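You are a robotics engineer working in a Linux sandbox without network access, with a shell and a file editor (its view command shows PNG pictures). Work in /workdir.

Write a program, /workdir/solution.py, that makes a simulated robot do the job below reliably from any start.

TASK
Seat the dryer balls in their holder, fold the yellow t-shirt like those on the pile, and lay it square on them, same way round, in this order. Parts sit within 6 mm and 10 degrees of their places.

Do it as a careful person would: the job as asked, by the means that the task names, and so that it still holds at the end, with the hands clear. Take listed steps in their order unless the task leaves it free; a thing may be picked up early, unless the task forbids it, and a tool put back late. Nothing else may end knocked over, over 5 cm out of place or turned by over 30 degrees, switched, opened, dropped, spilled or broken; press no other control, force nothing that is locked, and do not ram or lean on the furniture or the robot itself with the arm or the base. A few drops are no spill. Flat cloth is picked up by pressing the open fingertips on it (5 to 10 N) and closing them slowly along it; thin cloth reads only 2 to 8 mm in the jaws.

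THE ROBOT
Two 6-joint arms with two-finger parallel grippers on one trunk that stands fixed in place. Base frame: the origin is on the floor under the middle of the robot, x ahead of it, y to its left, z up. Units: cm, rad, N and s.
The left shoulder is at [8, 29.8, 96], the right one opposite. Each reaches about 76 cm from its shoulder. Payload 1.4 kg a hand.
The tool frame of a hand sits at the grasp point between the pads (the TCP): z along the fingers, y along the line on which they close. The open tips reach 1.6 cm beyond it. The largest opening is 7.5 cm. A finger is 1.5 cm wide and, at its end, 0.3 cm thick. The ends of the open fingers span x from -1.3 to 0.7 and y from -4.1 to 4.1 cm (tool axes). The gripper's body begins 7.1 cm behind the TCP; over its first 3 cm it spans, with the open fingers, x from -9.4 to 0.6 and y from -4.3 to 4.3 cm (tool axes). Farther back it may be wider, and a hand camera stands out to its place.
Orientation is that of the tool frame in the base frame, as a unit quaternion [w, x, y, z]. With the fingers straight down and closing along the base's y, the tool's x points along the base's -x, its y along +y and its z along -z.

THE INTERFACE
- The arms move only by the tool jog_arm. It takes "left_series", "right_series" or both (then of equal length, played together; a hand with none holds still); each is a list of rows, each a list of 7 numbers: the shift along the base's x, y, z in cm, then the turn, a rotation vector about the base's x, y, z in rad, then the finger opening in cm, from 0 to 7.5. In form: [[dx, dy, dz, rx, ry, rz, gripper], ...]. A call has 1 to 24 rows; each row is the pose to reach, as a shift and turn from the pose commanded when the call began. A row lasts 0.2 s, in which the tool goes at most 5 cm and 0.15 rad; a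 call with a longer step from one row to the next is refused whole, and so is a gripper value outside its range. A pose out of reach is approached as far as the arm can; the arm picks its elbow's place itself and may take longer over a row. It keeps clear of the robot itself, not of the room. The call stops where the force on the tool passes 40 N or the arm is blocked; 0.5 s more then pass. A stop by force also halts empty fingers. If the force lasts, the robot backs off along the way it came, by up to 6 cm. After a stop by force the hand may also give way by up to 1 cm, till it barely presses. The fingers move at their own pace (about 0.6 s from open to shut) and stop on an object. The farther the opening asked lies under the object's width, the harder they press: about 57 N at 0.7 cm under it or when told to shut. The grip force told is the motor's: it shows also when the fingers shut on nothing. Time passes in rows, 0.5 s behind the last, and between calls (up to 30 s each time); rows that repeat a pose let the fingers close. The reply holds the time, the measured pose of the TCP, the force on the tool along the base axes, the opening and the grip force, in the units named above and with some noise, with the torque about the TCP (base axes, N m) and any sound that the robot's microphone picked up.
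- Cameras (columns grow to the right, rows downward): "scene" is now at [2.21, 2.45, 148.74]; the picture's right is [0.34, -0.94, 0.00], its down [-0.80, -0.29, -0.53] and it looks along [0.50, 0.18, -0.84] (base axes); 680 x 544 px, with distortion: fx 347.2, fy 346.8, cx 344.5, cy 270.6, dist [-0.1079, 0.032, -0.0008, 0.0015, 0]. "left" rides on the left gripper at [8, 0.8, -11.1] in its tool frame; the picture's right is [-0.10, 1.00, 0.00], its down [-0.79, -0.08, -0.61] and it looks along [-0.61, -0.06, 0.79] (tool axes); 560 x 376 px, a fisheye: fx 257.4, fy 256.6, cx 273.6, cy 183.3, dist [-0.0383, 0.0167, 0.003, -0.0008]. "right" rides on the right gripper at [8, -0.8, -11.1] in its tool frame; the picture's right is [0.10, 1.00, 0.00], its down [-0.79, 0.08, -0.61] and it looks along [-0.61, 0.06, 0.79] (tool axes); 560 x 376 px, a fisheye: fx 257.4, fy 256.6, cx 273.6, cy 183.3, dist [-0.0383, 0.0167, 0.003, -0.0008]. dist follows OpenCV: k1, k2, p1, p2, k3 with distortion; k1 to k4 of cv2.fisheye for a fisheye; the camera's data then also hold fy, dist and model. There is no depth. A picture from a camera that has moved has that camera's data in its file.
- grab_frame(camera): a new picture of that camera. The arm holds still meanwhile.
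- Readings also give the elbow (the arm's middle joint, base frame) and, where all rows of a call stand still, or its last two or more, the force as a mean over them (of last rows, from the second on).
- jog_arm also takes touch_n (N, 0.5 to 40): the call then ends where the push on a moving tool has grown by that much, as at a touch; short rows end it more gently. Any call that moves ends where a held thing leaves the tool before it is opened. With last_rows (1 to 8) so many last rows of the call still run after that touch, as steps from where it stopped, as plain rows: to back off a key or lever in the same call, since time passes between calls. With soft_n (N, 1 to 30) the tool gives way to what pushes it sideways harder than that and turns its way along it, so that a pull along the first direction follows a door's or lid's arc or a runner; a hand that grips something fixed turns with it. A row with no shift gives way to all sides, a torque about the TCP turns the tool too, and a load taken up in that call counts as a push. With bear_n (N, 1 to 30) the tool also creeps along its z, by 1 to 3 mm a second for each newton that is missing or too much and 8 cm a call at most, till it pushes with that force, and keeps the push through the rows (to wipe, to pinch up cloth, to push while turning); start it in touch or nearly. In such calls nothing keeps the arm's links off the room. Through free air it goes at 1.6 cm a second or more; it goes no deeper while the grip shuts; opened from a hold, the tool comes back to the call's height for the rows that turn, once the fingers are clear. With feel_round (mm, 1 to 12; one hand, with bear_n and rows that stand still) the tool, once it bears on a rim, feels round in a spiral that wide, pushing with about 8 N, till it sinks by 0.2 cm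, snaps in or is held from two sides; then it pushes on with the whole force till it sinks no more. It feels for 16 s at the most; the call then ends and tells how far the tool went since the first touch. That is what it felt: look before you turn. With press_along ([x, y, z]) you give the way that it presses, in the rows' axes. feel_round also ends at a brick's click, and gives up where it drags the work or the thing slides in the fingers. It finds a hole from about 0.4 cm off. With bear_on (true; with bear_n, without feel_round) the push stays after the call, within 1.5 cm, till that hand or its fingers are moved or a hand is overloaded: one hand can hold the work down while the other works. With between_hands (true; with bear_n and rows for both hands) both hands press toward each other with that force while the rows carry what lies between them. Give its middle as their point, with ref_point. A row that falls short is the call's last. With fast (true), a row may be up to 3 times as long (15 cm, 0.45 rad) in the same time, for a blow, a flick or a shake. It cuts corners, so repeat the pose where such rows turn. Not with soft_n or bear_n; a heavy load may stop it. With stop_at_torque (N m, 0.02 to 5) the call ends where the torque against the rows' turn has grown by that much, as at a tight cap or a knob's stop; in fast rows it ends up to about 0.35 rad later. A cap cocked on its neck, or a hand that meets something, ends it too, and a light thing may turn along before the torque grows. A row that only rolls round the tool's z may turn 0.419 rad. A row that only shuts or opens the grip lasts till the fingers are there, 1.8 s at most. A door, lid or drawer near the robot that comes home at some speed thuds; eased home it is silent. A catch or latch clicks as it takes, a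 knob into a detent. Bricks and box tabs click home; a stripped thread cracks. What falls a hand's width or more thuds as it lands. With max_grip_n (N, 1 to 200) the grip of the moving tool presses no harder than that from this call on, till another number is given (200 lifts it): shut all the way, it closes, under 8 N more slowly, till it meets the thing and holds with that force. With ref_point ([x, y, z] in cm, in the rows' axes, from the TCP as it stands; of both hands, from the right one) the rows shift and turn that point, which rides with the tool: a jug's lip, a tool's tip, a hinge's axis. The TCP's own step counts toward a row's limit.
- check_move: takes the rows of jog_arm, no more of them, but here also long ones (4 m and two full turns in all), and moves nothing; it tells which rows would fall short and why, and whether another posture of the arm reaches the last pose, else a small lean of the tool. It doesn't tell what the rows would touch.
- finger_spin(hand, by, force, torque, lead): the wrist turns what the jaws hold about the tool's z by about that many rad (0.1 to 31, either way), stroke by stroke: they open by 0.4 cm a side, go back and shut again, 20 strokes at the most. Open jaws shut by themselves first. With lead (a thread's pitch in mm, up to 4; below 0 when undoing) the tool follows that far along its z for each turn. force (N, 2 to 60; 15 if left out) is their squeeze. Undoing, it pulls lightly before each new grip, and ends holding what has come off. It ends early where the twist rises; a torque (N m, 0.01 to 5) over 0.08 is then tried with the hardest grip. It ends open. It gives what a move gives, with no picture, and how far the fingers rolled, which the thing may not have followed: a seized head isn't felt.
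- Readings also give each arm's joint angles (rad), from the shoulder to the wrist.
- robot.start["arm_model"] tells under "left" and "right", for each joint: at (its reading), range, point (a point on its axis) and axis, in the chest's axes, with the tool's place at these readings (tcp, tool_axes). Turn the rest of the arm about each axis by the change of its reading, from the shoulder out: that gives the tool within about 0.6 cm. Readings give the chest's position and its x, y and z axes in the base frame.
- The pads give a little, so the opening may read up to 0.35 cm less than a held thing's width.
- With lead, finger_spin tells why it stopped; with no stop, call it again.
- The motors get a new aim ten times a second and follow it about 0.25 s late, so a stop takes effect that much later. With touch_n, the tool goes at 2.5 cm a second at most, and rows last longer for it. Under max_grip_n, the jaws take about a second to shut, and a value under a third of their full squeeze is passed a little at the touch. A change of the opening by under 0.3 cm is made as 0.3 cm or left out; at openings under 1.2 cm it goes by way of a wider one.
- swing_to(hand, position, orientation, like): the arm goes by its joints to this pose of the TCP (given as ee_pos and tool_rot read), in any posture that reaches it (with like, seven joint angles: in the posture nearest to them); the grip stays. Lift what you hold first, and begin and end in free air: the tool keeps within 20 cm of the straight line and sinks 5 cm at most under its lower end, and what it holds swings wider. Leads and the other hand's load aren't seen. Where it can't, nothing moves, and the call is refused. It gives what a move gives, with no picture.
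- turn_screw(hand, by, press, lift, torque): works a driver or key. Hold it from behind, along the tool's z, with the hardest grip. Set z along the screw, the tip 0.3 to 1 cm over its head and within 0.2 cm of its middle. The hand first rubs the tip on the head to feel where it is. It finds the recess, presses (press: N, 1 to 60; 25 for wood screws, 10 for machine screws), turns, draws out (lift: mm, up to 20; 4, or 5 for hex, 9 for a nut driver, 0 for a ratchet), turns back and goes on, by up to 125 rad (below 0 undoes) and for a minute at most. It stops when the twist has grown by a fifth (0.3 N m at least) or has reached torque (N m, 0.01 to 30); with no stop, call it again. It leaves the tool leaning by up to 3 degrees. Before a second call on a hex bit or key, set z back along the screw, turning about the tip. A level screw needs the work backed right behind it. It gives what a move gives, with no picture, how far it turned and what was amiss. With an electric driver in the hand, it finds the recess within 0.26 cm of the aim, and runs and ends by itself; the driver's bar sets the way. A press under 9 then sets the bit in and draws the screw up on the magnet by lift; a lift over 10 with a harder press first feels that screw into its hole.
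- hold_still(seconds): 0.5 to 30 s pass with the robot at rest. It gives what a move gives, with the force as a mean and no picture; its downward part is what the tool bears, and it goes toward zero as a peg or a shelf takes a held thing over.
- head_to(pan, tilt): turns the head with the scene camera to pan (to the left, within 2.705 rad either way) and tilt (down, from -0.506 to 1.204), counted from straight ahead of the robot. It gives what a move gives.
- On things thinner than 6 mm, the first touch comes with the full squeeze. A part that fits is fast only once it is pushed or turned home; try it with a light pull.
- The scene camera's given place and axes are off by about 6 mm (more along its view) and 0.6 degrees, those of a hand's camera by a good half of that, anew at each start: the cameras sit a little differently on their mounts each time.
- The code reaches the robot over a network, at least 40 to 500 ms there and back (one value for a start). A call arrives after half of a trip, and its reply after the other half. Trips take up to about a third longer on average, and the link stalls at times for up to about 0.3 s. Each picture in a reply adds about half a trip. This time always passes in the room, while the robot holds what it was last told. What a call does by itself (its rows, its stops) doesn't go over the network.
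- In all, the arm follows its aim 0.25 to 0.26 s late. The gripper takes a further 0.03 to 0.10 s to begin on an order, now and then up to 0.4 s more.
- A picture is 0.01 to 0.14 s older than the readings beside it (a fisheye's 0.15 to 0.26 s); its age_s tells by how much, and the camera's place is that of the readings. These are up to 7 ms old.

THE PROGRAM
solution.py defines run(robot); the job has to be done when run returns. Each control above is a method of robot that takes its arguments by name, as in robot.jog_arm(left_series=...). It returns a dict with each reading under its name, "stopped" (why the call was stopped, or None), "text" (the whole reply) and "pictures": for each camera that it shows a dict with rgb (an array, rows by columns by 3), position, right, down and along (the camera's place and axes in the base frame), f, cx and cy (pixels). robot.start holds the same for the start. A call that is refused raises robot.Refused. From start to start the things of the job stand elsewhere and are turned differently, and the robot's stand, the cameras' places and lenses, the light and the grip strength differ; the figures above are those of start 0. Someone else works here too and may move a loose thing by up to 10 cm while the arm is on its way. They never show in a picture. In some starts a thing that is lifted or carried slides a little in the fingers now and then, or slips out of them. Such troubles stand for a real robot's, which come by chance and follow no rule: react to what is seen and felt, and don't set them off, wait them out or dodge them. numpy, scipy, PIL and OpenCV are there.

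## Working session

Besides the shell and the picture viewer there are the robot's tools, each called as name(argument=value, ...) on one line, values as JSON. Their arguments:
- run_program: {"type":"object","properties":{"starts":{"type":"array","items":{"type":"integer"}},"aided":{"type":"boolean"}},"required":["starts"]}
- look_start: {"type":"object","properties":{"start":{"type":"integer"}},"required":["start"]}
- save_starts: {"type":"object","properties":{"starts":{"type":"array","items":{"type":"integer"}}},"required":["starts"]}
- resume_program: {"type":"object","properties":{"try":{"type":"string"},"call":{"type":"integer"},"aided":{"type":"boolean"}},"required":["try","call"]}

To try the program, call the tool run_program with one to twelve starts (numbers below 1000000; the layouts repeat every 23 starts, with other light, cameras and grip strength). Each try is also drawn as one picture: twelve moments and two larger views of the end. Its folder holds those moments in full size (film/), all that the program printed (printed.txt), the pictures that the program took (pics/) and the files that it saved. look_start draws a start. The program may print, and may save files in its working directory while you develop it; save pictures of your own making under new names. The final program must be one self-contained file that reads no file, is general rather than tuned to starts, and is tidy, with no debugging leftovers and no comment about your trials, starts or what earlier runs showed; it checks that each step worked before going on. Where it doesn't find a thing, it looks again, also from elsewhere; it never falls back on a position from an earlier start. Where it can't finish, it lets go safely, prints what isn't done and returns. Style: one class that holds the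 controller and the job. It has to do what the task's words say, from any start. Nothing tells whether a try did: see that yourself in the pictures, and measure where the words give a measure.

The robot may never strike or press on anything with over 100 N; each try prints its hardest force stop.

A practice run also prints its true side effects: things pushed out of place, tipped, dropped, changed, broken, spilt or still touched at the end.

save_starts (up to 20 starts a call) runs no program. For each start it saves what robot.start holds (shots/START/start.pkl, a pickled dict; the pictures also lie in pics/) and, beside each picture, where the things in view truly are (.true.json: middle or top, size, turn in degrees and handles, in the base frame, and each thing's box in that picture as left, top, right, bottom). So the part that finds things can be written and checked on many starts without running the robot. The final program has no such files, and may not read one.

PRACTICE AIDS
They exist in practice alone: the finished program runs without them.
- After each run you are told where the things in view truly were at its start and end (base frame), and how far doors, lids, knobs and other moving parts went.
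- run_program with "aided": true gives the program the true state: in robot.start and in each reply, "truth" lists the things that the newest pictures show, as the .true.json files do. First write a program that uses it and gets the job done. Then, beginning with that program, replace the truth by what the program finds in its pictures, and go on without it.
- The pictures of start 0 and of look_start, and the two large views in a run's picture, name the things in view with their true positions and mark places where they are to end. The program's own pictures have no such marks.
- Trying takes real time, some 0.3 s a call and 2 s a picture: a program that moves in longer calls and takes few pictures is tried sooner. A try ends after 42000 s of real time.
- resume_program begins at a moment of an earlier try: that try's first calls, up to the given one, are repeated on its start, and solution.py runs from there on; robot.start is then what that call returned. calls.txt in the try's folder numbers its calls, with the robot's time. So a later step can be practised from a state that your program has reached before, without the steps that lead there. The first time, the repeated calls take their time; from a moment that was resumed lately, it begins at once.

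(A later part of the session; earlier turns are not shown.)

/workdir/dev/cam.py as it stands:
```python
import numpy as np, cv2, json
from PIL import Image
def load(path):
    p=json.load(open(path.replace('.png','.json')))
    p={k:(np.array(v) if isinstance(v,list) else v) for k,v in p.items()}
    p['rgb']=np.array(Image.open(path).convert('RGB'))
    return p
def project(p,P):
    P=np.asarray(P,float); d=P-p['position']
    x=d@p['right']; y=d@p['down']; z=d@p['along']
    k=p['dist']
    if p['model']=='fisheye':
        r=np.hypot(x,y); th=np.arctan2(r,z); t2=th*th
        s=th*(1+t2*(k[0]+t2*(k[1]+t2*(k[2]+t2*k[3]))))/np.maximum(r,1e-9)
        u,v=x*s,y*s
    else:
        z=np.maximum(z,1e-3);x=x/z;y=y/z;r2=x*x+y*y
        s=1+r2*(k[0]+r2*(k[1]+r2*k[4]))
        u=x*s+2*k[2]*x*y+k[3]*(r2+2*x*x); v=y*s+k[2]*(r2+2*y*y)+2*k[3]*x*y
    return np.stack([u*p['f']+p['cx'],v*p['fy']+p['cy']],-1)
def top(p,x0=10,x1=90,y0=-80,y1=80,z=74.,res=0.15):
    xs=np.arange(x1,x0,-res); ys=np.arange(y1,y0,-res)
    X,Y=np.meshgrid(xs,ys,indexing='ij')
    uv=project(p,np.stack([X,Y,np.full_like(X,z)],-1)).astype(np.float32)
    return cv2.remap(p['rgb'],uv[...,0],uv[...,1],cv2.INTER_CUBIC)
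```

```bash
cd /workdir && cat src/c_see.py
```

```text
    # ------------------------------------------------------------------ seeing

    def look(self):
        """A new picture from the scene camera."""
        reply = self.robot.grab_frame(camera='scene')
        self.scene = develop(reply['pictures']['scene'])
        self.things = reply.get('truth') or []  #DBG
        if time.time() - self.t0 > 5200: raise RuntimeError('time')  #DBG

    def look_from(self, hand):
        """A new picture from a hand's camera, with the gripper and the lens's rim blanked out."""
        picture = self.robot.grab_frame(camera=hand)['pictures'][hand]
        rot, half = self.rot(hand), self.opening(hand) / 2
        tcp = self.tip(hand) - rot.apply(TIP)
        hidden = cv2.dilate((picture['rgb'].max(2) < 8).astype(np.uint8), np.ones((9, 9)))
        hidden[250:] = 1
        for side in (1, -1):
            finger = [(x, side * (half + y), 2.0) for x in (-1, 0.6) for y in (-0.45, 0.7)]
            finger += [(x, side * (half + y), -5) for x in (-3, 0.8) for y in (-0.4, 3.4)]
            corners = project(picture, tcp + rot.apply(finger)).astype(np.int32)
            cv2.fillConvexPoly(hidden, cv2.convexHull(corners), 1)
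        return develop(picture, hidden > 0)

    def search(self, finder, what):
        """What finder makes of the scene; where it finds nothing, the head turns and looks again."""
        found = finder()
        for pan in (0.0, -0.45, 0.45):
            if found is not None:
                break
            self.park(*HANDS)
            self.now = self.robot.head_to(pan=pan, tilt=HEAD_TILT)
            self.look()
            found = finder()
            self.now = self.robot.head_to(pan=0.0, tilt=HEAD_TILT)
        if found is None:
            raise RuntimeError(f'I cannot find {what}')
        return found

    def search_beside(self, hand, finder, what):
        """Searches for a thing that the hand may hide. It moves aside only then: a wall may be near."""
        found = finder()
        if hand not in self.wide and (found is None or SIDE[hand] * found.centre[1] > 38):
            self.wide.add(hand)
            self.park(hand)
            self.look()
            found = None
        return found or self.search(finder, what)

    def find_table(self):
        """The x of the table's front edge."""
        colour, xy = from_above(self.scene, 'colour', (12, -25), (55, 25), TABLE, 0.2)
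        light = np.median(np.nan_to_num(colour[..., 2], nan=-2), axis=1)
        rise = (light[6:] - light[:-6]) * (light[6:] > -0.3)
        return xy[rise.argmax() + 3, 0, 0] if rise.max() > 0.3 else None

    def patches(self, layer, z, gap):
        """The patches of one colour on the table, each as its points, the largest first."""
        values, xy = from_above(self.scene, layer, (self.edge - 1, -95),
                                (self.edge + TABLE_DEPTH, 85), z, 0.25)
        mask = ndimage.binary_opening(values > 0.5)
        labels, count = ndimage.label(ndimage.binary_dilation(mask, iterations=gap))
        return sorted((xy[mask & (labels == k + 1)] for k in range(count)), key=len, reverse=True)

    @staticmethod
    def fit_pose(score, centre, yaw, span, turn):
        """The centre and yaw near the given ones that score best, found from coarse to fine."""
        for half, step, swing in ((span, 0.4, turn), (0.4, 0.1, turn / 5)):
            centres = centre + grid(half, step)
            yaws = yaw + np.linspace(-swing, swing, 9)
            scores = np.array([score(centres, y) for y in yaws])
            i, j = np.unravel_index(scores.argmax(), scores.shape)
            centre, yaw = centres[j], yaws[i]
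        return SimpleNamespace(centre=centre, yaw=yaw, score=scores.max())

    @staticmethod
    def contrast(picture, layer, centres, yaw, points, normals, z, width=0.3):
        """For each centre, how much more of the layer lies inside each edge point than outside."""
        sides = []
        for offset in (-width, width):
            xy = centres[:, None] + placed(points + offset * normals, 0, yaw)
            sides.append(sample(picture, layer, level(xy, z)))
        return sides[0] - sides[1]

    def fit_holder(self, picture, centre, yaw, span, turn):
        """The holder's pose, by its outline and the rims of its empty cups."""
        long, wide = HOLDER_HALF
        edge = [((a, s * wide), (0, s)) for s in (1, -1) for a in np.linspace(-9.3, 9.3, 14)]
        edge += [((s * long, b), (s, 0)) for s in (1, -1) for b in np.linspace(-3, 3, 8)]
        points, normals = np.array(edge, float).transpose(1, 0, 2)
        sight = picture['position'][:2] - placed(points, centre, yaw)
        z = np.where((placed(normals, 0, yaw) * sight).sum(1) > 0, TABLE, HOLDER_TOP)
        spokes = np.array([toward(a) for a in range(0, 360, 24)] * 3)
        rims = spokes * CUP_RADIUS + np.repeat(CUPS, 15, axis=0)

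        def score(centres, angle):
            outline = self.contrast(picture, 'wood', centres, angle, points, normals, z)
            cups = self.contrast(picture, 'colour', centres, angle, rims, spokes, HOLDER_TOP)
            shade = np.clip(-cups[..., 2], -0.1, 0.4) * (abs(cups[..., 0]) < 0.12)
            return (np.nansum(outline, 1) + np.nansum(shade, 1)) / len(points)

        return self.fit_pose(score, centre, yaw, span, turn)

    def find_holder(self):
        fits = []
        for points in self.patches('wood', HOLDER_TOP, 5):
            if 40 < len(points) / 16 < 260:
                axis = np.linalg.eigh(np.cov(points.T))[1][:, 1]
                fits.append(self.fit_holder(self.scene, points.mean(0), heading(axis), 3.2, 10))
        best = max(fits, key=lambda fit: fit.score, default=None)
        if best is None or best.score < 0.3:
            return None
        best.cups = placed(CUPS, best.centre, best.yaw)
        wood = sample(self.scene, 'wood', level(best.cups[:, None] + grid(1, 0.5), SEATED_Z))
        best.empty = [k for k in range(len(CUPS)) if wood[k].mean() > 0.5]
        return best

    def holder_in_view(self, picture):
        """The holder as the left hand's camera sees it, or None if it is not where it stood."""
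        centre = self.holder.centre + self.shift_of('left')
        best = max((self.fit_holder(picture, start, self.holder.yaw, 3.2, 8)
                    for start in placed(CUPS, centre, self.holder.yaw)),
                   key=lambda fit: fit.score - 0.03 * norm(fit.centre - centre))
        note('  holder seen', best.centre - centre, best.yaw - self.holder.yaw, best.score)  #DBG
        return best if best.score > 0.2 and norm(best.centre - centre) < 3.2 else None

    def find_pile(self):
        """The pose of the pile's top shirt; its yaw points to the collar."""
        patches = self.patches('red', PILE_TOP - 1.1, 3)
        if not patches or len(patches[0]) / 16 < 200:
            return None
        corners = np.array(FOLDED_OUTLINE + [(a, -b) for a, b in FOLDED_OUTLINE[-2::-1]], float)
        points, normals = [], []
        for a, b in zip(corners, corners[1:]):
            count = int(np.ceil(norm(b - a)))
            points += [a + (b - a) * (k + 0.5) / count for k in range(count)]
            normals += [-perp(unit(b - a))] * count
        points, normals = np.array(points), np.array(normals)
        spokes = np.array([toward(a) for a in range(120, 241, 15)])

        def score(centres, angle):
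            outline = self.contrast(self.scene, 'red', centres, angle, points, normals, PILE_TOP - 1.1, 0.4)
            neck = self.contrast(self.scene, 'colour', centres, angle, vec(8, 0) + 4.2 * spokes, spokes,
                                 PILE_TOP - 1.1, 0.7)
            shade = np.clip(-neck[..., 0] - neck[..., 2], -0.12, 0.12)
            return np.nansum(outline, 1) / len(points) + 1.5 * np.nansum(shade, 1) / len(spokes)

        best = max((self.fit_pose(score, patches[0].mean(0), yaw, 1.6, 15) for yaw in range(0, 360, 30)),
                   key=lambda fit: fit.score)
        best.yaw = wrap(best.yaw)
        return best if best.score > 0.5 else None

    @staticmethod
    def roundness(picture, centres, band=0.14, full=0.3):
        """For each centre, how well a grey ball there explains the picture (0 to 1)."""
        sight = unit(centres - picture['position'])
        first = unit(np.cross(sight, [0, 1, 0]))
        angles = np.linspace(0, 2 * np.pi, 20, endpoint=False)[:, None]
        ring = first[:, None] * np.cos(angles) + np.cross(sight, first)[:, None] * np.sin(angles)
        core, inner, outer = (sample(picture, 'colour', centres[:, None] + ring * k * BALL_RADIUS)
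                              for k in (0.55, 1 - band, 1 + band))
        step = np.minimum(norm(outer - inner) / full, 1) - 0.3 * np.minimum(norm(inner - core) / 0.6, 1)
        grey = (norm(inner[..., :2]) < 0.17) & (core[..., 2] > -1.6) & (inner[..., 2] < 0)
        return np.where(np.isnan(step), 0.25, step * grey).mean(1)

    def find_loose_balls(self):
        """The middles of the balls that lie on the table, at most one for each empty cup."""
        colour, xy = from_above(self.scene, 'colour', (self.edge, -85),
                                (self.edge + TABLE_DEPTH, 85), BALL_Z, 0.4)
        shade = colour[..., 2]
        spots = xy[(norm(colour[..., :2]) < 0.15) & (shade < -0.15) & (shade > -1.2)]
        spots = spots[norm(spots[:, None] - self.holder.cups).min(1) > 3]
        scores = self.roundness(self.scene, level(spots, BALL_Z))
        balls = []
        self.ball_scores = []  #DBG
        while len(balls) < len(self.holder.empty) and scores.max(initial=0) > (0.76 if balls else 0.55):
            near = level(spots[scores.argmax()] + grid(0.4, 0.1), BALL_Z)
            fine = self.roundness(self.scene, near)
            weight = np.maximum(fine - fine.max() + 0.05, 0)
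            balls.append(weight @ near / weight.sum())
            self.ball_scores.append(round(float(scores.max()), 2))  #DBG
            scores[norm(spots - balls[-1][:2]) < 4] = 0
        self.ball_rest = scores.max(initial=0)  #DBG
        return balls or None

    def ball_in_view(self, picture, place):
        """The middle of a ball near the place, by its direction and apparent size; or None."""
        spots = place + level(grid(3.6, 0.3), 0)
        scores = self.roundness(picture, spots)
        if scores.max() < 0.5:
            note('  no ball', scores.max())  #DBG
            return None
        rays = spots[scores.argmax()] + level(grid(0.6, 0.1), 0) - picture['position']
        centres = (picture['position'] + rays * np.linspace(0.9, 1.1, 17)[:, None, None]).reshape(-1, 3)
        best = centres[self.roundness(picture, centres, 0.04, 0.6).argmax()]
        note('  ball seen', spots[scores.argmax()] - place, scores.max(), 'fine', best - place)  #DBG
        return best

    def find_shirt(self, z=TABLE + 0.4):
        """The yellow shirt as it appears on the level z: points, outline, area and depth map."""
        step, low = 0.2, vec(self.edge - 8, -90)
        values, xy = from_above(self.scene, 'yellow', low, (self.edge + TABLE_DEPTH + 4, 60), z, step)
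        mask = cv2.morphologyEx((values > 0.5).astype(np.uint8), cv2.MORPH_OPEN, np.ones((3, 3)))
        contours = cv2.findContours(mask, cv2.RETR_EXTERNAL, cv2.CHAIN_APPROX_NONE)[0]
        contour = max(contours, key=cv2.contourArea, default=None)
        if contour is None or cv2.contourArea(contour) * step ** 2 < 100:
            return None
        mask = cv2.drawContours(mask * 0, [contour], -1, 1, -1) > 0
        depth = (ndimage.distance_transform_edt(mask) - ndimage.distance_transform_edt(~mask)) * step
        return SimpleNamespace(points=xy[mask], outline=low + contour[:, 0, ::-1] * step, z=z, low=low,
                               step=step, xy=xy, depth=depth, area=mask.sum() * step ** 2)

    def look_at_shirt(self, z=TABLE + 0.4):
        self.look()
        self.shirt = self.search(lambda: self.find_shirt(z), 'the yellow t-shirt')
        note('LOOK', self.now['t'], round(time.time() - self.t0), 'area', round(self.shirt.area), [(t['centre'], t['own_corners'], t['neck']) for t in self.things if 'yellow' in t['name']])  #DBG

    def depth_in_shirt(self, points):
        """How far inside the shirt's outline the points lie (below zero: outside)."""
        cells = np.moveaxis((points - self.shirt.low) / self.shirt.step, -1, 0)
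        return ndimage.map_coordinates(self.shirt.depth, cells, order=1, mode='nearest')

    def seen_shift(self, hand):
        """How far from its place in the scene picture a touching hand's camera sees the shirt's edge."""
        picture, tip, guess = self.look_from(hand), self.tip(hand), self.shift_of(hand)
        yellow, xy = from_above(picture, 'yellow', tip[:2] - 6.5, tip[:2] + 6.5, tip[2], 0.1)
        lit = sample(picture, 'colour', level(xy, tip[2]))[..., 2] > -1.3
        cloth = ndimage.binary_opening(yellow > 0.5)
        bare = ndimage.binary_opening((yellow < 0.5) & lit, iterations=2)
        edge = xy[cloth & ndimage.binary_dilation(bare, iterations=2) & (norm(xy - tip[:2]) < 6.5)]
        if len(edge) < 40:
            note('  shift', hand, 'no edge')  #DBG
            return None
        offsets = grid(3, 0.1)
        misfit = abs(self.depth_in_shirt(edge[::len(edge) // 60 + 1] - guess - offsets[:, None]) - 0.2)
        cost = np.minimum(misfit, 0.8).mean(1) + 0.025 * (offsets ** 2).sum(1)
        note('  shift', hand, guess, '+', offsets[cost.argmin()], 'n', len(edge), 'cost', cost.min())  #DBG
        return guess + offsets[cost.argmin()] if cost.min() < 0.45 else None

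    def shirt_edge(self, frame):
        """Points round the shirt's outline in the frame, and the outward normal at each."""
        outline = ndimage.gaussian_filter1d(self.in_frame(frame, self.shirt.outline), 3, axis=0, mode='wrap')
        along = unit(np.roll(outline, -3, 0) - np.roll(outline, 3, 0))
        normals = along[:, ::-1] * (1, -1)
        return outline[::5], normals[::5] * np.sign((normals * outline).sum())

    def inside(self, point, depth):
        """The nearest point that lies that deep inside the shirt's outline."""
        deep = self.shirt.xy[self.shirt.depth > min(depth, self.shirt.depth.max() / 2)]
        return deep[norm(deep - point).argmin()]

    @staticmethod
    def outermost(points, direction, band=0.4):
        """The middle of those points that reach farthest in the direction."""
        extent = points @ unit(direction)
        return points[extent > extent.max() - band].mean(0)

    def heap_ends(self):
        """The heap's two protruding ends: a pointed one (sleeve) and a blunt one (collar)."""
        centre = self.shirt.points.mean(0)
        rays = self.shirt.outline - centre
        angles = np.round(heading(rays.T)).astype(int) % 360
        radius = np.zeros(360)
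        np.maximum.at(radius, angles, norm(rays))
        radius = ndimage.maximum_filter1d(radius, 3, mode='wrap')
        pointed, blunt = (ndimage.gaussian_filter1d(radius, s, mode='wrap') for s in (3, 7))
        blunt -= 0.5 * ndimage.gaussian_filter1d(radius, 25, mode='wrap')
        collar, gap = max(itertools.product(range(360), range(110, 150)),
                          key=lambda c: blunt[c[0]] + pointed[c[0] - c[1]])
        return [centre + toward(a) * radius[a] for a in (collar - gap, collar)]

    def axis_frame(self):
        """Axes of a shirt that lies straight: a runs from the middle of the hem to that of the collar."""
        frame = SimpleNamespace(origin=self.shirt.points.mean(0), yaw=180.0)
        for _ in range(2):
            outline = self.in_frame(frame, self.shirt.outline)
            sides = [(outline[side * outline[:, 1] > 2], side) for side in (1, -1)]
            hem = np.mean([self.outermost(half, vec(-1, 0.7 * side), 0.3) for half, side in sides], 0)
            neck = np.mean([self.outermost(half, vec(1, 0.2 * side), 0.3) for half, side in sides], 0)
            frame.origin, frame.yaw = placed(hem, frame.origin, frame.yaw), frame.yaw + heading(neck - hem)
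        a, b = self.in_frame(frame, self.shirt.points).T
        frame.origin = placed((self.hem_line(a, b), 0), frame.origin, frame.yaw)
        frame.length = a.max() - 0.2 - self.hem_line(a, b)
        note('  axis', frame.origin, frame.yaw, 'L', frame.length, [(a, round(float(self.side_edge(frame, 'left', a - 1, a + 1)), 1), round(float(self.side_edge(frame, 'right', a - 1, a + 1)), 1)) for a in (2, 8, 14, 20, 26, 31)])  #DBG
        return frame

    @staticmethod
    def hem_line(a, b):
        """Where the middle of the hem lies among points of the shirt."""
        middle = a[abs(b) < 4]
        return np.percentile(middle, 0.5) - 0.15 if len(middle) else 0.0

    def shirt_frame(self, yaw=180.0):
        """Axes of the shirt: a runs from the middle of the hem to the collar, b across it."""
        points, best = self.shirt.points, None
        for angle in yaw + np.arange(-30, 31.0):
            a, b = points @ toward(angle), points @ perp(toward(angle))
            hem = np.percentile(a, 0.5) - 0.15
            body = b[a < hem + 16]
            low, high = np.percentile(body, [0.7, 99.3]) + vec(-0.15, 0.15)
            fill = len(body) * self.shirt.step ** 2 / (16 * (high - low))
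            if best is None or fill > best.fill:
                best = SimpleNamespace(origin=placed((hem, (low + high) / 2), 0, angle), yaw=angle,
                                       width=high - low, length=a.max() - 0.2 - hem, fill=fill)
        note('  frame', best.origin, best.yaw, 'W', best.width, 'L', best.length, 'fill', best.fill)  #DBG
        return best

    @staticmethod
    def in_frame(frame, points):
        return placed(points - frame.origin, 0, -frame.yaw)

    def yellow_in(self, frame):
        """Looks, and returns a and b of all that is yellow, though an arm may cut the shirt in parts."""
        self.look()
        yellow, xy = from_above(self.scene, 'yellow', frame.origin - (45, 32), frame.origin + (10, 32),
                                TABLE + 0.6, 0.2)
        return self.in_frame(frame, xy[ndimage.binary_opening(yellow > 0.5)]).T

    def fold_line(self, frame, hand):
        """How far the edge on the hand's side is from the middle, halfway along the shirt."""
        a, b = self.yellow_in(frame)
        stations = self.hem_line(a, b) + np.arange(1.5, 25)
        reach = np.array([(-SIDE[hand] * b[abs(a - s) < 0.5]).max(initial=0) for s in stations])
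        beside = placed(np.c_[stations, -SIDE[hand] * (reach + 1)], frame.origin, frame.yaw)
        clear = (sample(self.scene, 'colour', level(beside, TABLE))[:, 2] > -0.55) & (reach > 4.5)
        clear[5:] &= np.diff(reach[4:]) > -1.2
        count = np.argmin(np.r_[clear, False]) - 1
        note('  line', hand, count, 'hem', stations[0] - 1.5, reach[::2])  #DBG
        return vec(reach[:6].mean(), reach[count - 4:count].mean()) if count > 7 else None

    def fit_on_pile(self, shape):
        """Looks, and returns the pose of a folded shirt with that outline on the pile."""
        def score(centres, yaw):
            return np.nanmean(self.contrast(self.scene, 'yellow', centres, yaw, *shape, PILE_TOP + 1.2, 0.7), 1)

        self.look()
        return self.fit_pose(score, self.pile.centre, self.pile.yaw, 6, 24)

    def packet_frame(self, yaw):
        """The smallest rectangle round the folded shirt, its yaw near the given one."""
        outline = self.shirt.outline
        yaw = min(yaw + np.arange(-35, 36.0), key=lambda y: np.ptp(placed(outline, 0, -y), axis=0).prod())
        local = placed(outline, 0, -yaw)
        length, width = np.ptp(local, axis=0)
        centre = placed((local.min(0) + local.max(0)) / 2, 0, yaw)
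        note('  packet', centre, yaw, 'L', length, 'W', width, 'fill', self.shirt.area / length / width)  #DBG
        return SimpleNamespace(origin=centre, yaw=yaw, length=length, width=width)
```

```bash
cd /workdir && cat src/d_job.py
```

```text
    # ------------------------------------------------------------------ the dryer balls

    def survey(self):
        """Finds the table, the holder and the pile."""
        self.park(*HANDS)
        self.look()
        self.edge = self.edge or self.search(self.find_table, 'the table')
        self.holder = self.search_beside('left', self.find_holder, 'the ball holder')
        self.pile = self.search_beside('right', self.find_pile, 'the pile')
        block = placed(grid(1, 0.125) * HOLDER_HALF, self.holder.centre, self.holder.yaw)
        stack = placed(grid(1, 0.25) * (9.5, 8.8), self.pile.centre, self.pile.yaw)
        self.obstacles = np.r_[level(block, SEATED_Z + BALL_RADIUS), level(stack, PILE_TOP)]
        note('SURVEY', self.now['t'], round(time.time() - self.t0), 'edge', self.edge, 'holder', self.holder.centre, self.holder.yaw, self.holder.score, 'pile', self.pile.centre, self.pile.yaw, self.pile.score)  #DBG

    def seat_balls(self):
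        """Fills the holder's cups, looking at the table anew before each ball."""
        for _ in range(14):
            self.survey()
            if not self.holder.empty:
                return
            if self.holds_ball('left') or self.fetch_ball():
                self.seat_ball(max(self.holder.empty, key=lambda k: distance('left', self.holder.cups[k])))
        raise RuntimeError('the balls do not stay in their holder')

    def fetch_ball(self):
        """Takes a loose ball in the left hand, or brings it nearer with the right one."""
        balls = self.search(self.find_loose_balls, 'a loose dryer ball')
        ball = min(balls, key=lambda b: distance('left', b))
        shirt = self.find_shirt(TABLE + 1)
        clutter = np.concatenate([self.obstacles[:, :2], *([] if shirt is None else [shirt.points[::20]]),
                                  *(b[:2] + grid(2, 2) for b in balls if b is not ball)])
        note('BALL', ball, 'of', len(balls), 'cups', self.holder.empty, self.ball_scores, self.ball_rest)  #DBG
        if distance('left', ball) < 56:
            return self.take_ball('left', ball, clutter)
        if self.take_ball('right', ball, clutter):
            spots = vec(self.edge + 22, 0) + grid(14, 2)
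            room = norm(spots[:, None] - clutter).min(1)
            cost = np.maximum(distance('left', spots), distance('right', spots)) + 5 * np.maximum(0, 8 - room)
            place = at(spots[cost.argmin()] + self.shift_of('right'), BALL_Z + 0.1)
            rot = self.grip_rot('right', place, azimuth('right', place))
            self.move({'right': self.travel('right', at(place, 86), rot)})
            self.set_ball_down('right', place, rot)
        return False

    @staticmethod
    def grip_rot(hand, place, yaw):
        rot = within_reach(hand, place - UP, orient(yaw))
        if rot is None:
            raise RuntimeError('a ball or its place is out of reach')
        return rot

    def holds_ball(self, hand):
        return self.aim[hand][2] == BALL_GRIP and self.opening(hand) > BALL_GRIP + 0.2

    def take_ball(self, hand, ball, clutter):
        """Grips the ball, with the fingers clear of the clutter round it, and lifts it."""
        def crowding(yaw):
            fingers = ball[:2] + np.outer([4.1, -4.1], perp(toward(yaw)))
            return 30 * max(0, 2.5 - norm(fingers[:, None] - clutter).min())

        facing = azimuth(hand, ball)
        yaw = min(facing + np.arange(-90, 91, 15), key=lambda y: crowding(y) + 0.2 * abs(y - facing))
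        place = ball + at(self.shift_of(hand), 0)
        rot = self.grip_rot(hand, place, yaw)
        self.move({hand: self.travel(hand, place + 11 * UP, rot, 7.5) + [self.pose(hand, place + 5 * UP, rot)]})
        seen = self.ball_in_view(self.look_from(hand), place)
        if seen is None:
            return False
        if norm(seen - place) < 3:
            self.learn_shift(hand, (seen - ball)[:2])
        tip = seen + rot.apply(BALL_TO_TIP)
        if not self.move({hand: [self.pose(hand, tip + 4 * UP, rot), self.pose(hand, tip, rot, None, 1.5)]}):
            return False
        note('  at ball', hand, self.tip(hand), 'want', tip, 'yaw', yaw - facing, 'tilt', tilt_of(rot), self.now[hand + '_contact_force'])  #DBG
        self.move({hand: [(tip, None, None)] + [(tip + 0.1 * k * UP, None, BALL_GRIP) for k in (1, 0, 1, 0)]
                   + [self.pose(hand, at(tip, 86), rot)]})
        note('  holding', self.opening(hand), self.now[hand + '_grip_force'])  #DBG
        return self.holds_ball(hand)

    def seat_ball(self, index):
        """Takes the ball over a cup, looks from the hand where the holder is, and sets the ball in."""
        cup = self.holder.cups[index] + self.shift_of('left')
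        facing = azimuth('left', cup)
        askew = (self.holder.yaw - facing + 90) % 180 - 90
        rot = self.grip_rot('left', at(cup, BALL_Z), facing + askew - np.clip(askew, -35, 35))
        self.move({'left': self.travel('left', at(cup, 86), rot) + [self.pose('left', at(cup, 81), rot)]})
        seen = self.holder_in_view(self.look_from('left')) if self.holds_ball('left') else None
        if seen is not None:
            self.set_ball_down('left', at(placed(CUPS[index], seen.centre, seen.yaw), SEATED_Z + 0.4), rot)

    def set_ball_down(self, hand, centre, rot):
        tip = centre + rot.apply(BALL_TO_TIP)
        self.move({hand: [self.pose(hand, tip + 3.5 * UP, rot), self.pose(hand, tip, rot, None, 1.2)]}, free=False)
        note('  down', self.tip(hand), 'want', tip, 'tilt', tilt_of(rot), self.now[hand + '_contact_force'], self.opening(hand))  #DBG
        self.move({hand: [(tip + 0.1 * k * UP, None, 6.5) for k in (1, 0, 1)]
                   + [self.pose(hand, at(tip, 86), rot, None, 3)]})

    # ------------------------------------------------------------------ spreading the shirt

    def choose_lane(self):
        """Where the shirt is to lie, collar toward the robot: the y of its middle, the x of its hem."""
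        x, y = self.obstacles[:, :2].T

        def cost(place):
            lane, hem = place
            gap = (abs(y - lane) - np.interp(hem - x, [-8, -2, 16.5, 20], [0, 17, 17, 23])).min()
            reach = np.hypot(hem - 9, 26 + abs(lane))
            return (4 * max(0, 1.0 - gap) + 0.3 * max(0, 5 - gap) + 0.04 * lane ** 2 + 6 * max(0, reach - 71.5)
                    + 2 * max(0, self.edge + 41 - hem) + max(0, 66 - hem) + 0.2 * hem)

        self.lane, self.hem = min(itertools.product(np.arange(-20, 16.0), np.arange(62, 76.0)), key=cost)
        self.front = max(self.edge + 3.5, 28)
        note('LANE', self.lane, 'gap', (abs(y - self.lane) - np.interp(self.hem - x, [-8, -2, 16.5, 20], [0, 17, 17, 23])).min(), 'hem', self.hem, 'edge', self.edge, 'reach', np.hypot(self.hem - 9, 26 + abs(self.lane)))  #DBG

    def turn_heap(self):
        """Slides the heap into the lane, its sleeve to the left and its collar to the right."""
        goal = vec(self.front + 12, self.lane)
        for _ in range(3):
            centre = self.shirt.points.mean(0)
            turn = (235 - heading(self.heap_ends()[1] - centre) + 90) % 360 - 90
            note('HEAP', centre, 'turn', turn, 'goal', goal)  #DBG
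            if abs(turn) < 25 and norm(centre - goal) < 7:
                return
            hand = min(HANDS, key=lambda h: max(distance(h, centre), distance(h, goal)))
            ends = [at(point + self.shift_of(hand), TABLE + 2.4) for point in (centre, goal)]
            turn = np.clip(1.15 * turn, -190, 190)
            yaw = (azimuth(hand, ends[0]) + azimuth(hand, ends[1]) - turn) / 2
            tilt = max(tilt_of(self.grip_rot(hand, end, y)) for end, y in zip(ends, (yaw, yaw + turn)))
            path = []
            for slid, turned in ((0, 0), (0.3, 0.1), (0.55, 0.35), (0.8, 0.65), (1, 1)):
                tip = ends[0] + slid * (ends[1] - ends[0])
                path.append(self.pose(hand, tip, leaning(tilt, azimuth(hand, tip)) * orient(yaw + turned * turn)))
            self.move({hand: self.travel(hand, ends[0] + 9 * UP, path[0][1], 7.5) + [(*path[0], 2.5)]})
            self.move({hand: path[1:] + [self.pose(hand, ends[1] + 9 * UP, path[-1][1])]})
            self.park(hand)
            self.look_at_shirt(TABLE + 1)

    def lay_out(self, spots, half, profile, yaws, width=3.5):
        """Lifts the shirt by two spots and lays it down along a profile of (x, z) in the lane.

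        Returns the hands' poses if they still hold it at the end.
        """
        routes = {}
        for hand, spot in zip(HANDS, spots):
            y = self.lane + SIDE[hand] * half
            routes[hand] = [at(spot, TABLE), at(spot, TABLE + 10)] + [vec(x, y, z) for x, z in profile]
        note('LAY', spots, half)  #DBG
        poses = self.grasp(routes, dict(zip(HANDS, yaws)), width=width, span=60)
        if poses and not self.draw(poses, 0, None, 4.6):
            self.release(HANDS)
            return None
        return poses

    def shake_out_heap(self):
        """Lifts the heap by its sleeve and collar, so that it falls open."""
        self.look_at_shirt(TABLE + 1)
        self.turn_heap()
        sleeve, collar = self.heap_ends()
        spots = [self.inside(sleeve, 1.2), collar + 2 * unit(self.shirt.points.mean(0) - collar)]
        near = self.front
        far = min(near + 34, 67)
        profile = [(far - 7, 112), (far, 106), (0.44 * near + 0.56 * far, 86), (near, TABLE + 1.5)]
        poses = self.lay_out(spots, 9.5, profile, (30, 120), width=4)
        if poses:
            self.release(HANDS, (-2, 2))
        return bool(poses)

    def hang_by_sleeves(self, first):
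        """Lifts the shirt by both sleeves and lays it down with the hem away from the robot."""
        outline = self.shirt.outline
        if first:
            beside = outline[norm(outline - self.outermost(outline, vec(-1.2, -1))) < 24]
            ends = [self.outermost(outline, vec(-1.2, 1)), self.outermost(beside, vec(0.3, -1))]
        else:
            ends = [self.outermost(outline, vec(-0.3, side)) for side in (1, -1)]
        near = max(self.edge - 0.5, 26)
        far = min(near + 29, 67)
        profile = [(far - 7, 107), (far, 102), (near + 16, 85), (near, TABLE + 1.3)]
        poses = self.lay_out([self.inside(end, 1.0) for end in ends], 19.5, profile, (-45, 45))
        if poses:
            self.release(HANDS, (0, 2.5))
        return bool(poses)

    def hang_by_hem(self):
        """Lifts the shirt by the corners of its hem, draws it out flat and turns these corners in."""
        frame = self.shirt_frame()
        outline = self.shirt.outline[self.in_frame(frame, self.shirt.outline)[:, 0] < 9]
        spots = [self.inside(self.outermost(outline, toward(frame.yaw + 180 + 45 * side), 0.2), 1.1)
                 for side in (1, -1)]
        near = max(self.hem - 44, 20)
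        profile = [(near + 2, 114), (near, 104 if near < self.edge - 2 else 110),
                   (self.hem - 30, 96), (self.hem - 14, 84), (self.hem - 1, TABLE + 1.3)]
        half = min(norm(spots[0] - spots[1]) / 2 + 0.2, SHIRT_WIDTH / 2 - 0.7)
        poses = self.lay_out(spots, half, profile, (-75, 75))
        if poses:
            self.release(HANDS, (1, 2))
        return bool(poses)

    def spread_shirt(self):
        """Brings the shirt from its heap to lying flat in the lane."""
        last = None
        for _ in range(10):
            self.look_at_shirt()
            if self.shirt.area < 0.4 * SHIRT_AREA:
                last = 'heap' if self.shake_out_heap() else None
            elif last == 'sleeves':
                last = 'hem' if self.hang_by_hem() else last
            elif last == 'hem' and self.shirt.area > 0.8 * SHIRT_AREA and self.axis_frame().length > SHIRT_LENGTH - 2.5:
                return
            else:
                last = 'sleeves' if self.hang_by_sleeves(first=last == 'heap') else last
        raise RuntimeError('the t-shirt does not come to lie flat')

    # ------------------------------------------------------------------ folding the shirt

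    def side_edge(self, frame, hand, low, high):
        """How far the shirt reaches toward the hand's side between two distances from the hem."""
        a, b = self.in_frame(frame, self.shirt.points).T
        return (-SIDE[hand] * b[(a > low) & (a < high)]).max(initial=0)

    def fold_side(self, frame, hand):
        """Draws the sleeve over the back and steers it till that side's fold lies straight and true."""
        mirror = vec(1, -SIDE[hand])
        outline = self.in_frame(frame, self.shirt.outline) * mirror
        free = norm(self.shirt.outline[:, None] - self.obstacles[:, :2]).min(1) > 2.2
        cuff = self.outermost(outline[free & (outline[:, 0] > 16)], vec(0, 1), 0.9)
        spot = self.inside(placed(cuff * mirror, frame.origin, frame.yaw), 0.9)
        a, b = self.in_frame(frame, spot) * mirror
        end = min(18 - b, 2.5)
        middle, radius = (b + end) / 2, (b - end) / 2
        route = [(a + pull, middle + radius * toward(t)[0], 0.8 + 0.9 * radius * toward(t)[1])
                 for t, pull in zip((35, 80, 130), PULL)] + [(a + PULL[3], end, 4), (a + PULL[3], end, 2)]
        route = [at(spot, TABLE)] + [at(placed(point[:2] * mirror, frame.origin, frame.yaw), TABLE + point[2])
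                                     for point in np.array(route)]
        lean = next((t for t in (42, 35, 28, 21) if trunk_gap(route[-1] - (4, 0, 0), orient(0, t)) > 1.3), 14)
        turns = [leaning(share * lean, 0) for share in (0, 0.15, 0.5, 0.8, 1, 1)]
        note('SLEEVE', hand, a, b, 'lean', lean)  #DBG
        self.press_on(OTHER[hand], placed(vec(6, -3.5) * mirror, frame.origin, frame.yaw), 4.5)
        poses = self.grasp({hand: route}, {hand: frame.yaw - 180}, turns, span=15)
        if poses is None:
            return self.park(*HANDS)
        self.draw(poses, 0, 2, 3.2); self.look(); poses = {hand: poses[hand][2:]}  #DBG
        held, moved = self.draw(poses, 0, -1, 3.2), np.zeros(2)
        for _ in range(4):
            line = self.fold_line(frame, hand) if held else None
            if line is None or line.max() < FOLD_LINE + 0.5:
                break
            at_hem, halfway = np.maximum(line - FOLD_LINE, 0)
            moved += np.clip((0.55 * at_hem, 0.3 * at_hem - 1.2 * halfway), (0, -1.5), (1.5, 0))
            held = self.draw(poses, -2, -1, 1.2, placed(moved * mirror, 0, frame.yaw))
        if held:
            self.draw(poses, -1, None, 1.2, placed(moved * mirror, 0, frame.yaw))
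        note('  moved', moved)  #DBG
        self.let_up([hand], (0, -1.7))
        return self.park(*HANDS)

    def fold_sides(self):
        """Folds both sides in, so that a straight strip is left."""
        for hand in HANDS:
            for attempt in range(4):
                frame = self.axis_frame()
                if self.side_edge(frame, hand, 18, 32) < FOLD_LINE + 4:
                    break
                if attempt == 3:
                    raise RuntimeError('a sleeve of the t-shirt does not fold in')
                self.fold_side(frame, hand)
                self.look_at_shirt()

    def shoulder_spots(self, frame):
        """Where to pinch the strip on either side of its collar, as a and b."""
        a, b = self.in_frame(frame, self.shirt.points).T
        return {hand: vec(a[abs(b + 6.1 * SIDE[hand]) < 0.5].max(initial=0) - 1.0, -6.1 * SIDE[hand]) for hand in HANDS}

    def push_strip(self, frame, way):
        """Presses on the strip and slides it that far away from the table's edge."""
        middle = placed((frame.length / 2, 0), frame.origin, frame.yaw)
        hand = min(HANDS, key=lambda h: distance(h, middle))
        start = at(middle + self.shift_of(hand), TABLE)
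        end = start + vec(way, 0, 0)
        rot = self.grip_rot(hand, end, 0)
        note('PUSH', hand, start, way, tilt_of(rot))  #DBG
        self.move({hand: self.travel(hand, start + 8 * UP, rot, 7.5) + [(start + 3.5 * UP, rot, None, 3)]})
        self.touch_down({hand: start + 0.5 * UP})
        depth = self.tip(hand)[2] - TABLE - 0.8 * np.interp(distance(hand, start), *PRESS_DEPTH)
        self.move({hand: [(start + depth * UP, None, None, 0.7), (end + depth * UP, None, None, 1),
                          (end + 3 * UP, None, None, 1.5), self.pose(hand, end + 8 * UP, rot)]})
        self.park(hand)

    def take_shoulders(self, routes, yaw):
        """Pinches the strip with one upright hand after the other, each leaning out to make room."""
        poses = {}
        for hand, route in routes.items():
            inward = yaw + 90 * SIDE[hand]
            turns = [Rot.identity()] + [leaning(28, inward)] * (len(route) - 1)
            for _ in range(2):
                held = self.grasp({hand: route}, {hand: wrap(inward)}, turns, width=3.2, span=0)
                if held:
                    break
            else:
                self.release(poses)
                return None
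            if not poses:
                self.draw({hand: [(at(self.tip(hand), TABLE + 3), orient(inward, 48))]}, 0, None, 2)
            poses.update(held)
        return poses

    def fold_in_half(self, frame):
        """Lifts the strip by its shoulders, draws it nearer, and lays them over on the hem."""
        grips = self.shoulder_spots(frame)
        nearest = placed(list(grips.values()), frame.origin, frame.yaw)[:, 0].min()
        if nearest < self.edge + 2.2:
            return self.push_strip(frame, self.edge + 3.7 - nearest)
        pull = max(0, min(frame.origin[0] - 57, nearest - 23, frame.origin[0] - self.edge - 23))
        routes = {}
        for hand, (start, b) in grips.items():
            end, taut = pull + frame.length - start - OVERLAP, b + 0.6 * np.sign(b)
            centre, radius = (start + pull + end) / 2, (start + pull - end) / 2
            route = [(start, b, 0), (start + min(pull, 1.5) - 0.5, taut, 4), (start + pull - 2.2, taut, 8)]
            route += [(centre + radius * toward(t)[0], taut, 0.8 + 0.85 * radius * toward(t)[1])
                      for t in (60, 90, 120, 150)] + [(end, taut, 2.6)]
            routes[hand] = [at(placed(point[:2], frame.origin, frame.yaw), TABLE + point[2]) for point in route]
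        note('HALF', frame.length, 'pull', pull, grips)  #DBG
        poses = self.take_shoulders(routes, frame.yaw)
        if poses is None:
            return None
        if self.draw(poses, 0, 2, 3.5):
            a, b = self.yellow_in(frame)
            hem = self.hem_line(a, b)
            corners = np.percentile(b[a < hem + 4], (1, 99))
            note('  hem', hem - pull, corners)  #DBG
            offset = np.clip((hem - pull, corners.mean()), -3, 3)
            self.draw(poses, 2, None, 3.5, placed(offset, 0, frame.yaw))
            self.look()  #DBG
        return self.release(HANDS, (2, 0))

    def fold_shirt(self):
        self.choose_lane()
        self.spread_shirt()
        self.fold_sides()
        for _ in range(4):
            self.fold_in_half(self.axis_frame())
            self.look_at_shirt(TABLE + 0.8)
            if self.packet_frame(0).length < 26:
                return
        raise RuntimeError('the t-shirt does not fold in half')

    # ------------------------------------------------------------------ the pile

    def carry_to_pile(self, packet):
        """Lifts the folded shirt by the middle of its fold and lays it on the pile, collar first."""
        pile, hand = self.pile, 'right'
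        a, b = self.in_frame(packet, self.shirt.points).T
        grip = a[abs(b) < 1].min() + 1.1
        lifting = [(grip, 0), (grip + 1.5, 8), (grip + 6, 17), (grip + 9, 27)]
        laying = [(grip + 20, 23), (grip + 19, 20), (grip + 15, 16.5), (grip + 8, 11), (grip + 3.5, 5),
                  (grip + 1.3, 2.6), (grip + 0.9, 1.6)]
        route = [at(placed((a, 0), packet.origin, packet.yaw), TABLE + z) for a, z in lifting]
        route += [at(placed((a, 0), pile.centre, pile.yaw), PILE_TOP + z) for a, z in laying]
        turns = [Rot.identity()] * len(lifting) + [about_z(pile.yaw - packet.yaw)] * len(laying)
        across = min(-90, 90, key=lambda turn: max(abs(packet.yaw + turn - azimuth(hand, route[0])),
                                                   abs(pile.yaw + turn - azimuth(hand, route[-1]))))
        shape = self.shirt_edge(packet)
        note('CARRY', route[0], route[-1], 'turn', pile.yaw - packet.yaw, across)  #DBG
        poses = self.grasp({hand: route}, {hand: packet.yaw + across}, turns, width=4, span=45)
        if poses is None:
            return False
        for k in (-7, -6, -4, -3):  #DBG
            self.draw(poses, 0, k, 3); self.look(); poses = {'right': poses['right'][k:]}  #DBG
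        held, moved = self.draw(poses, 0, -1, 3), np.zeros(2)
        for _ in range(4):
            if not held:
                break
            seen = self.fit_on_pile(shape)
            short, aside = placed(seen.centre - pile.centre, 0, -pile.yaw)
            swing = 11 * np.radians(wrap(seen.yaw - pile.yaw)) - 0.5 * aside
            note('  watch', short, aside, wrap(seen.yaw - pile.yaw), seen.score, 'swing', swing)  #DBG
            if short < 0.5 and abs(swing) < 0.5:
                break
            moved += placed((-np.clip(short, 0, 2.5), np.clip(swing, -2, 2)), 0, pile.yaw)
            held = self.draw(poses, -2, -1, 1.5, moved)
        held = held and self.draw(poses, -1, None, 1.5, moved)
        self.release([hand])
        return held

    def stack_shirt(self):
        for _ in range(3):
            self.survey()
            self.shirt = self.search(lambda: self.find_shirt(TABLE + 1.2), 'the folded t-shirt')
            if self.carry_to_pile(self.packet_frame(0)):
                break
        self.park(*HANDS)
        self.look_at_shirt(PILE_TOP + 1.2)
        packet = self.packet_frame(self.pile.yaw)
        note('RESULT', placed(packet.origin - self.pile.centre, 0, -self.pile.yaw), packet.yaw - self.pile.yaw, packet.length, packet.width)  #DBG

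    # ------------------------------------------------------------------ the whole job

    def let_go(self):
        """Sets down what the hands still hold and takes them away."""
        for hand in HANDS:
            if self.holds_ball(hand):
                place = vec(self.edge + 8, 15 * SIDE[hand], BALL_Z + 0.1)
                rot = orient(azimuth(hand, place))
                self.move({hand: self.travel(hand, at(place, 86), rot)})
                self.set_ball_down(hand, place, rot)
        self.move({hand: [(None, None, 6.5)] * 3 for hand in HANDS})
        self.park(*HANDS)

    def run(self):
        steps = [('seat the dryer balls', self.seat_balls), ('fold the t-shirt', self.fold_shirt),
                 ('lay it on the pile', self.stack_shirt)]
        self.now = self.robot.head_to(pan=0.0, tilt=HEAD_TILT)
        steps = trial(self, steps)  #DBG
        for done, (_, step) in enumerate(steps):
            try:
                step()
            except (RuntimeError, self.robot.Refused) as trouble:
                self.let_go()
                print(f'Not done: {", ".join(name for name, _ in steps[done:])}; {trouble}.')
                note('FAILED', trouble)  #DBG
                return
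        print('Done.')


def trial(job, steps): return steps  #DBG
def run(robot):
    LaundryJob(robot).run()
```

```bash
cd /workdir && ls runs | awk -F_ '{print $1}' | sort | uniq -c | tr '\n' ' '; ls dev; ls runs/037_start85 runs/037_start85/pics runs/037_start85/film; cat runs/037_start85/printed.txt | head -40; cat dev/stage.py dev/sheet.py dev/big.py; nproc; free -g; lscpu | grep -E 'Model name|MHz|Flags' | cut -c1-300
```

```text
      1 002       1 004       1 005      12 006       6 007       6 008      11 009       1 010       1 011       1 012       6 013       6 014       6 015       6 016       1 017       1 018       1 019       1 020       1 021       1 022       1 023       1 024       6 025       1 026       1 027       1 028       1 029      12 030      12 031       3 032      12 033       1 034       1 035       1 036       1 037 __pycache__
base.py
big.py
cam.py
core.py
data.py
e1.py
e10.py
e11.py
e12.py
e13.py
e14.py
e15.py
e16.py
e17.py
e2.py
e3.py
e4.py
e5.py
e6.py
e7.py
e8.py
e9.py
ed.py
lanes.py
layouts.py
lib.py
log.sh
mock.py
mock2.py
mockall.sh
pinches.py
probe.py
probe2.py
roll.py
shadow.py
sheet.py
stage.py
t1.py
t2.py
t3.py
t4.py
tops.py
tv.py
runs/037_start85:
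calls.txt
film
film.png
log.txt
pics
printed.txt
solution.py

runs/037_start85/film:
00_128s.png
01_134s.png
02_136s.png
03_137s.png
04_144s.png
05_152s.png
06_159s.png
07_160s.png
08_161s.png
09_165s.png
10_172s.png
11_173s.png

runs/037_start85/pics:
079_scene.json
079_scene.png
081_scene.json
081_scene.png
082_scene.json
082_scene.png
101_left.json
101_left.png
105_scene.json
105_scene.png
107_scene.json
107_scene.png
109_scene.json
109_scene.png
111_scene.json
111_scene.png
115_scene.json
115_scene.png
132_scene.json
132_scene.png
Done.
"""stage.py cols run... : the parked-arm scene pictures (LOOKs) of the shirt, centred on the lane"""
import sys,glob,os,re
sys.path.insert(0,'/workdir/dev')
from cam import *
S=int(os.environ.get('S',220)); D=float(os.environ.get('D',66)); cols=int(sys.argv[1]); rows=[]
for a in sys.argv[2:]:
    r,*f=a.split(':'); d=glob.glob(f'/workdir/runs/{r}*')[0]; log=open(d+'/log.txt').read()
    lane=float(re.search(r'LANE (\S+)',log)[1]); T=[float(t) for t in re.findall(r'LOOK (\S+)',log)]
    ps=sorted(glob.glob(d+'/pics/*_scene.png')); import json
    calls=[l for l in open(d+'/calls.txt')]
    # scene pictures that follow a LOOK time
    ts=[float(l.split()[1]) for l in calls if 'grab_frame' in l]
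    ps=sorted(p for p in glob.glob(d+'/pics/*.png') if not os.path.basename(p).startswith('000')); ts=ts[len(ts)-len(ps):]
    ts,ps=zip(*[(t,p) for t,p in zip(ts,ps) if 'scene' in p])
    pick=sorted({min(range(len(ts)),key=lambda k:abs(ts[k]-t-0.3)+(9 if ts[k]<t-0.06 else 0)) for t in T})
    if f: pick=eval('pick['+f[0].replace('..',':')+']')
    ims=[]
    for k in pick[:cols]:
        im=top(load(ps[k]),x0=49-D/2,x1=49+D/2,y0=lane-D/2,y1=lane+D/2,res=D/S,z=74.5)[:S,:S].copy()
        cv2.putText(im,os.path.basename(d).replace('start','')+' '+os.path.basename(ps[k])[:3],(3,11),0,0.38,(255,0,0),1); ims.append(im)
    rows.append(np.hstack(ims+[ims[0]*0]*(cols-len(ims))))
Image.fromarray(np.vstack(rows)).save('/tmp/a.png')
"""sheet.py xc yc D cols run[:first] ... : all scene pictures of these runs"""
import sys,glob,os,subprocess
args=[]
for a in sys.argv[5:]:
    r,*f=a.split(':'); r=os.path.basename(glob.glob(f'/workdir/runs/{r}*')[0]) if '_' not in r else r
    ns=[int(os.path.basename(p)[:3]) for p in sorted(glob.glob(f'/workdir/runs/{r}/pics/*_scene.png'))]
    if f: ns=eval('ns['+f[0].replace('..',':')+']')
    if ns: args.append(r+':'+','.join(map(str,ns)))
subprocess.run(['python3','/workdir/dev/big.py']+sys.argv[1:5]+args)
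"""big.py xc yc D cols run:idx ... : rectified scene pictures"""
import sys,os
sys.path.insert(0,'/workdir/dev')
from cam import *
xc,yc,D=map(float,sys.argv[1:4]); cols=int(sys.argv[4]); S=int(os.environ.get('S',360)); Z=float(os.environ.get('Z',74.5)); ims=[]
for a in sys.argv[5:]:
    r,ns=a.split(':')
    for n in ns.split(','):
        im=top(load(f'/workdir/runs/{r}/pics/{int(n):03d}_scene.png'),x0=xc-D/2,x1=xc+D/2,y0=yc-D/2,y1=yc+D/2,res=D/S,z=Z)[:S,:S].copy()
        for g in range(-100,101,10):
            k=int((xc+D/2-g)*S/D); cv2.line(im,(0,k),(5,k),(255,0,0)); cv2.putText(im,str(g),(6,k+3),0,0.3,(255,0,0))
            k=int((yc+D/2-g)*S/D); cv2.line(im,(k,S-5),(k,S),(255,0,0)); cv2.putText(im,str(g),(k-6,S-7),0,0.3,(255,0,0))
        cv2.putText(im,r.replace('start','')+' '+n,(35,12),0,0.4,(255,0,0),1); ims.append(im)
while len(ims)%cols: ims.append(ims[0]*0)
Image.fromarray(np.vstack([np.hstack(ims[i:i+cols]) for i in range(0,len(ims),cols)])).save('/tmp/a.png')
2
               total        used        free      shared  buff/cache   available
Mem:               3           0           3           0           0           3
Swap:              0           0           0bash: lscpu: command not found
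```

View /workdir/runs/037_start85/film.png

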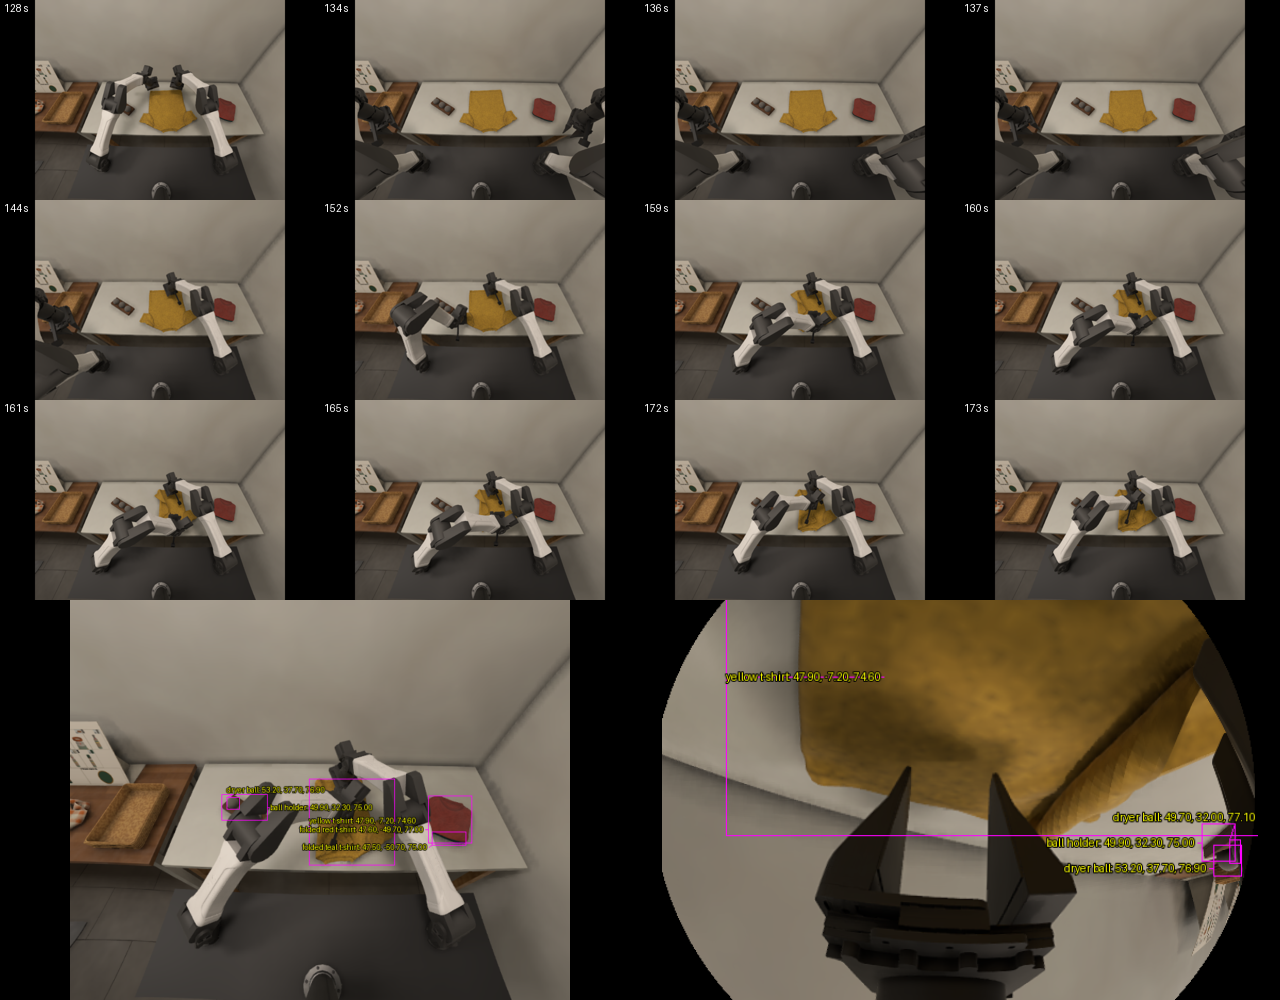

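```bash
cd /workdir && cat dev/cam.py; S=520 python3 dev/big.py 47 -8 56 2 037_start85:079,105,107,111
```

```text
import numpy as np, cv2, json
from PIL import Image
def load(path):
    p=json.load(open(path.replace('.png','.json')))
    p={k:(np.array(v) if isinstance(v,list) else v) for k,v in p.items()}
    p['rgb']=np.array(Image.open(path).convert('RGB'))
    return p
def project(p,P):
    P=np.asarray(P,float); d=P-p['position']
    x=d@p['right']; y=d@p['down']; z=d@p['along']
    k=p['dist']
    if p['model']=='fisheye':
        r=np.hypot(x,y); th=np.arctan2(r,z); t2=th*th
        s=th*(1+t2*(k[0]+t2*(k[1]+t2*(k[2]+t2*k[3]))))/np.maximum(r,1e-9)
        u,v=x*s,y*s
    else:
        z=np.maximum(z,1e-3);x=x/z;y=y/z;r2=x*x+y*y
        s=1+r2*(k[0]+r2*(k[1]+r2*k[4]))
        u=x*s+2*k[2]*x*y+k[3]*(r2+2*x*x); v=y*s+k[2]*(r2+2*y*y)+2*k[3]*x*y
    return np.stack([u*p['f']+p['cx'],v*p['fy']+p['cy']],-1)
def top(p,x0=10,x1=90,y0=-80,y1=80,z=74.,res=0.15):
    xs=np.arange(x1,x0,-res); ys=np.arange(y1,y0,-res)
    X,Y=np.meshgrid(xs,ys,indexing='ij')
    uv=project(p,np.stack([X,Y,np.full_like(X,z)],-1)).astype(np.float32)
    return cv2.remap(p['rgb'],uv[...,0],uv[...,1],cv2.INTER_CUBIC)
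```

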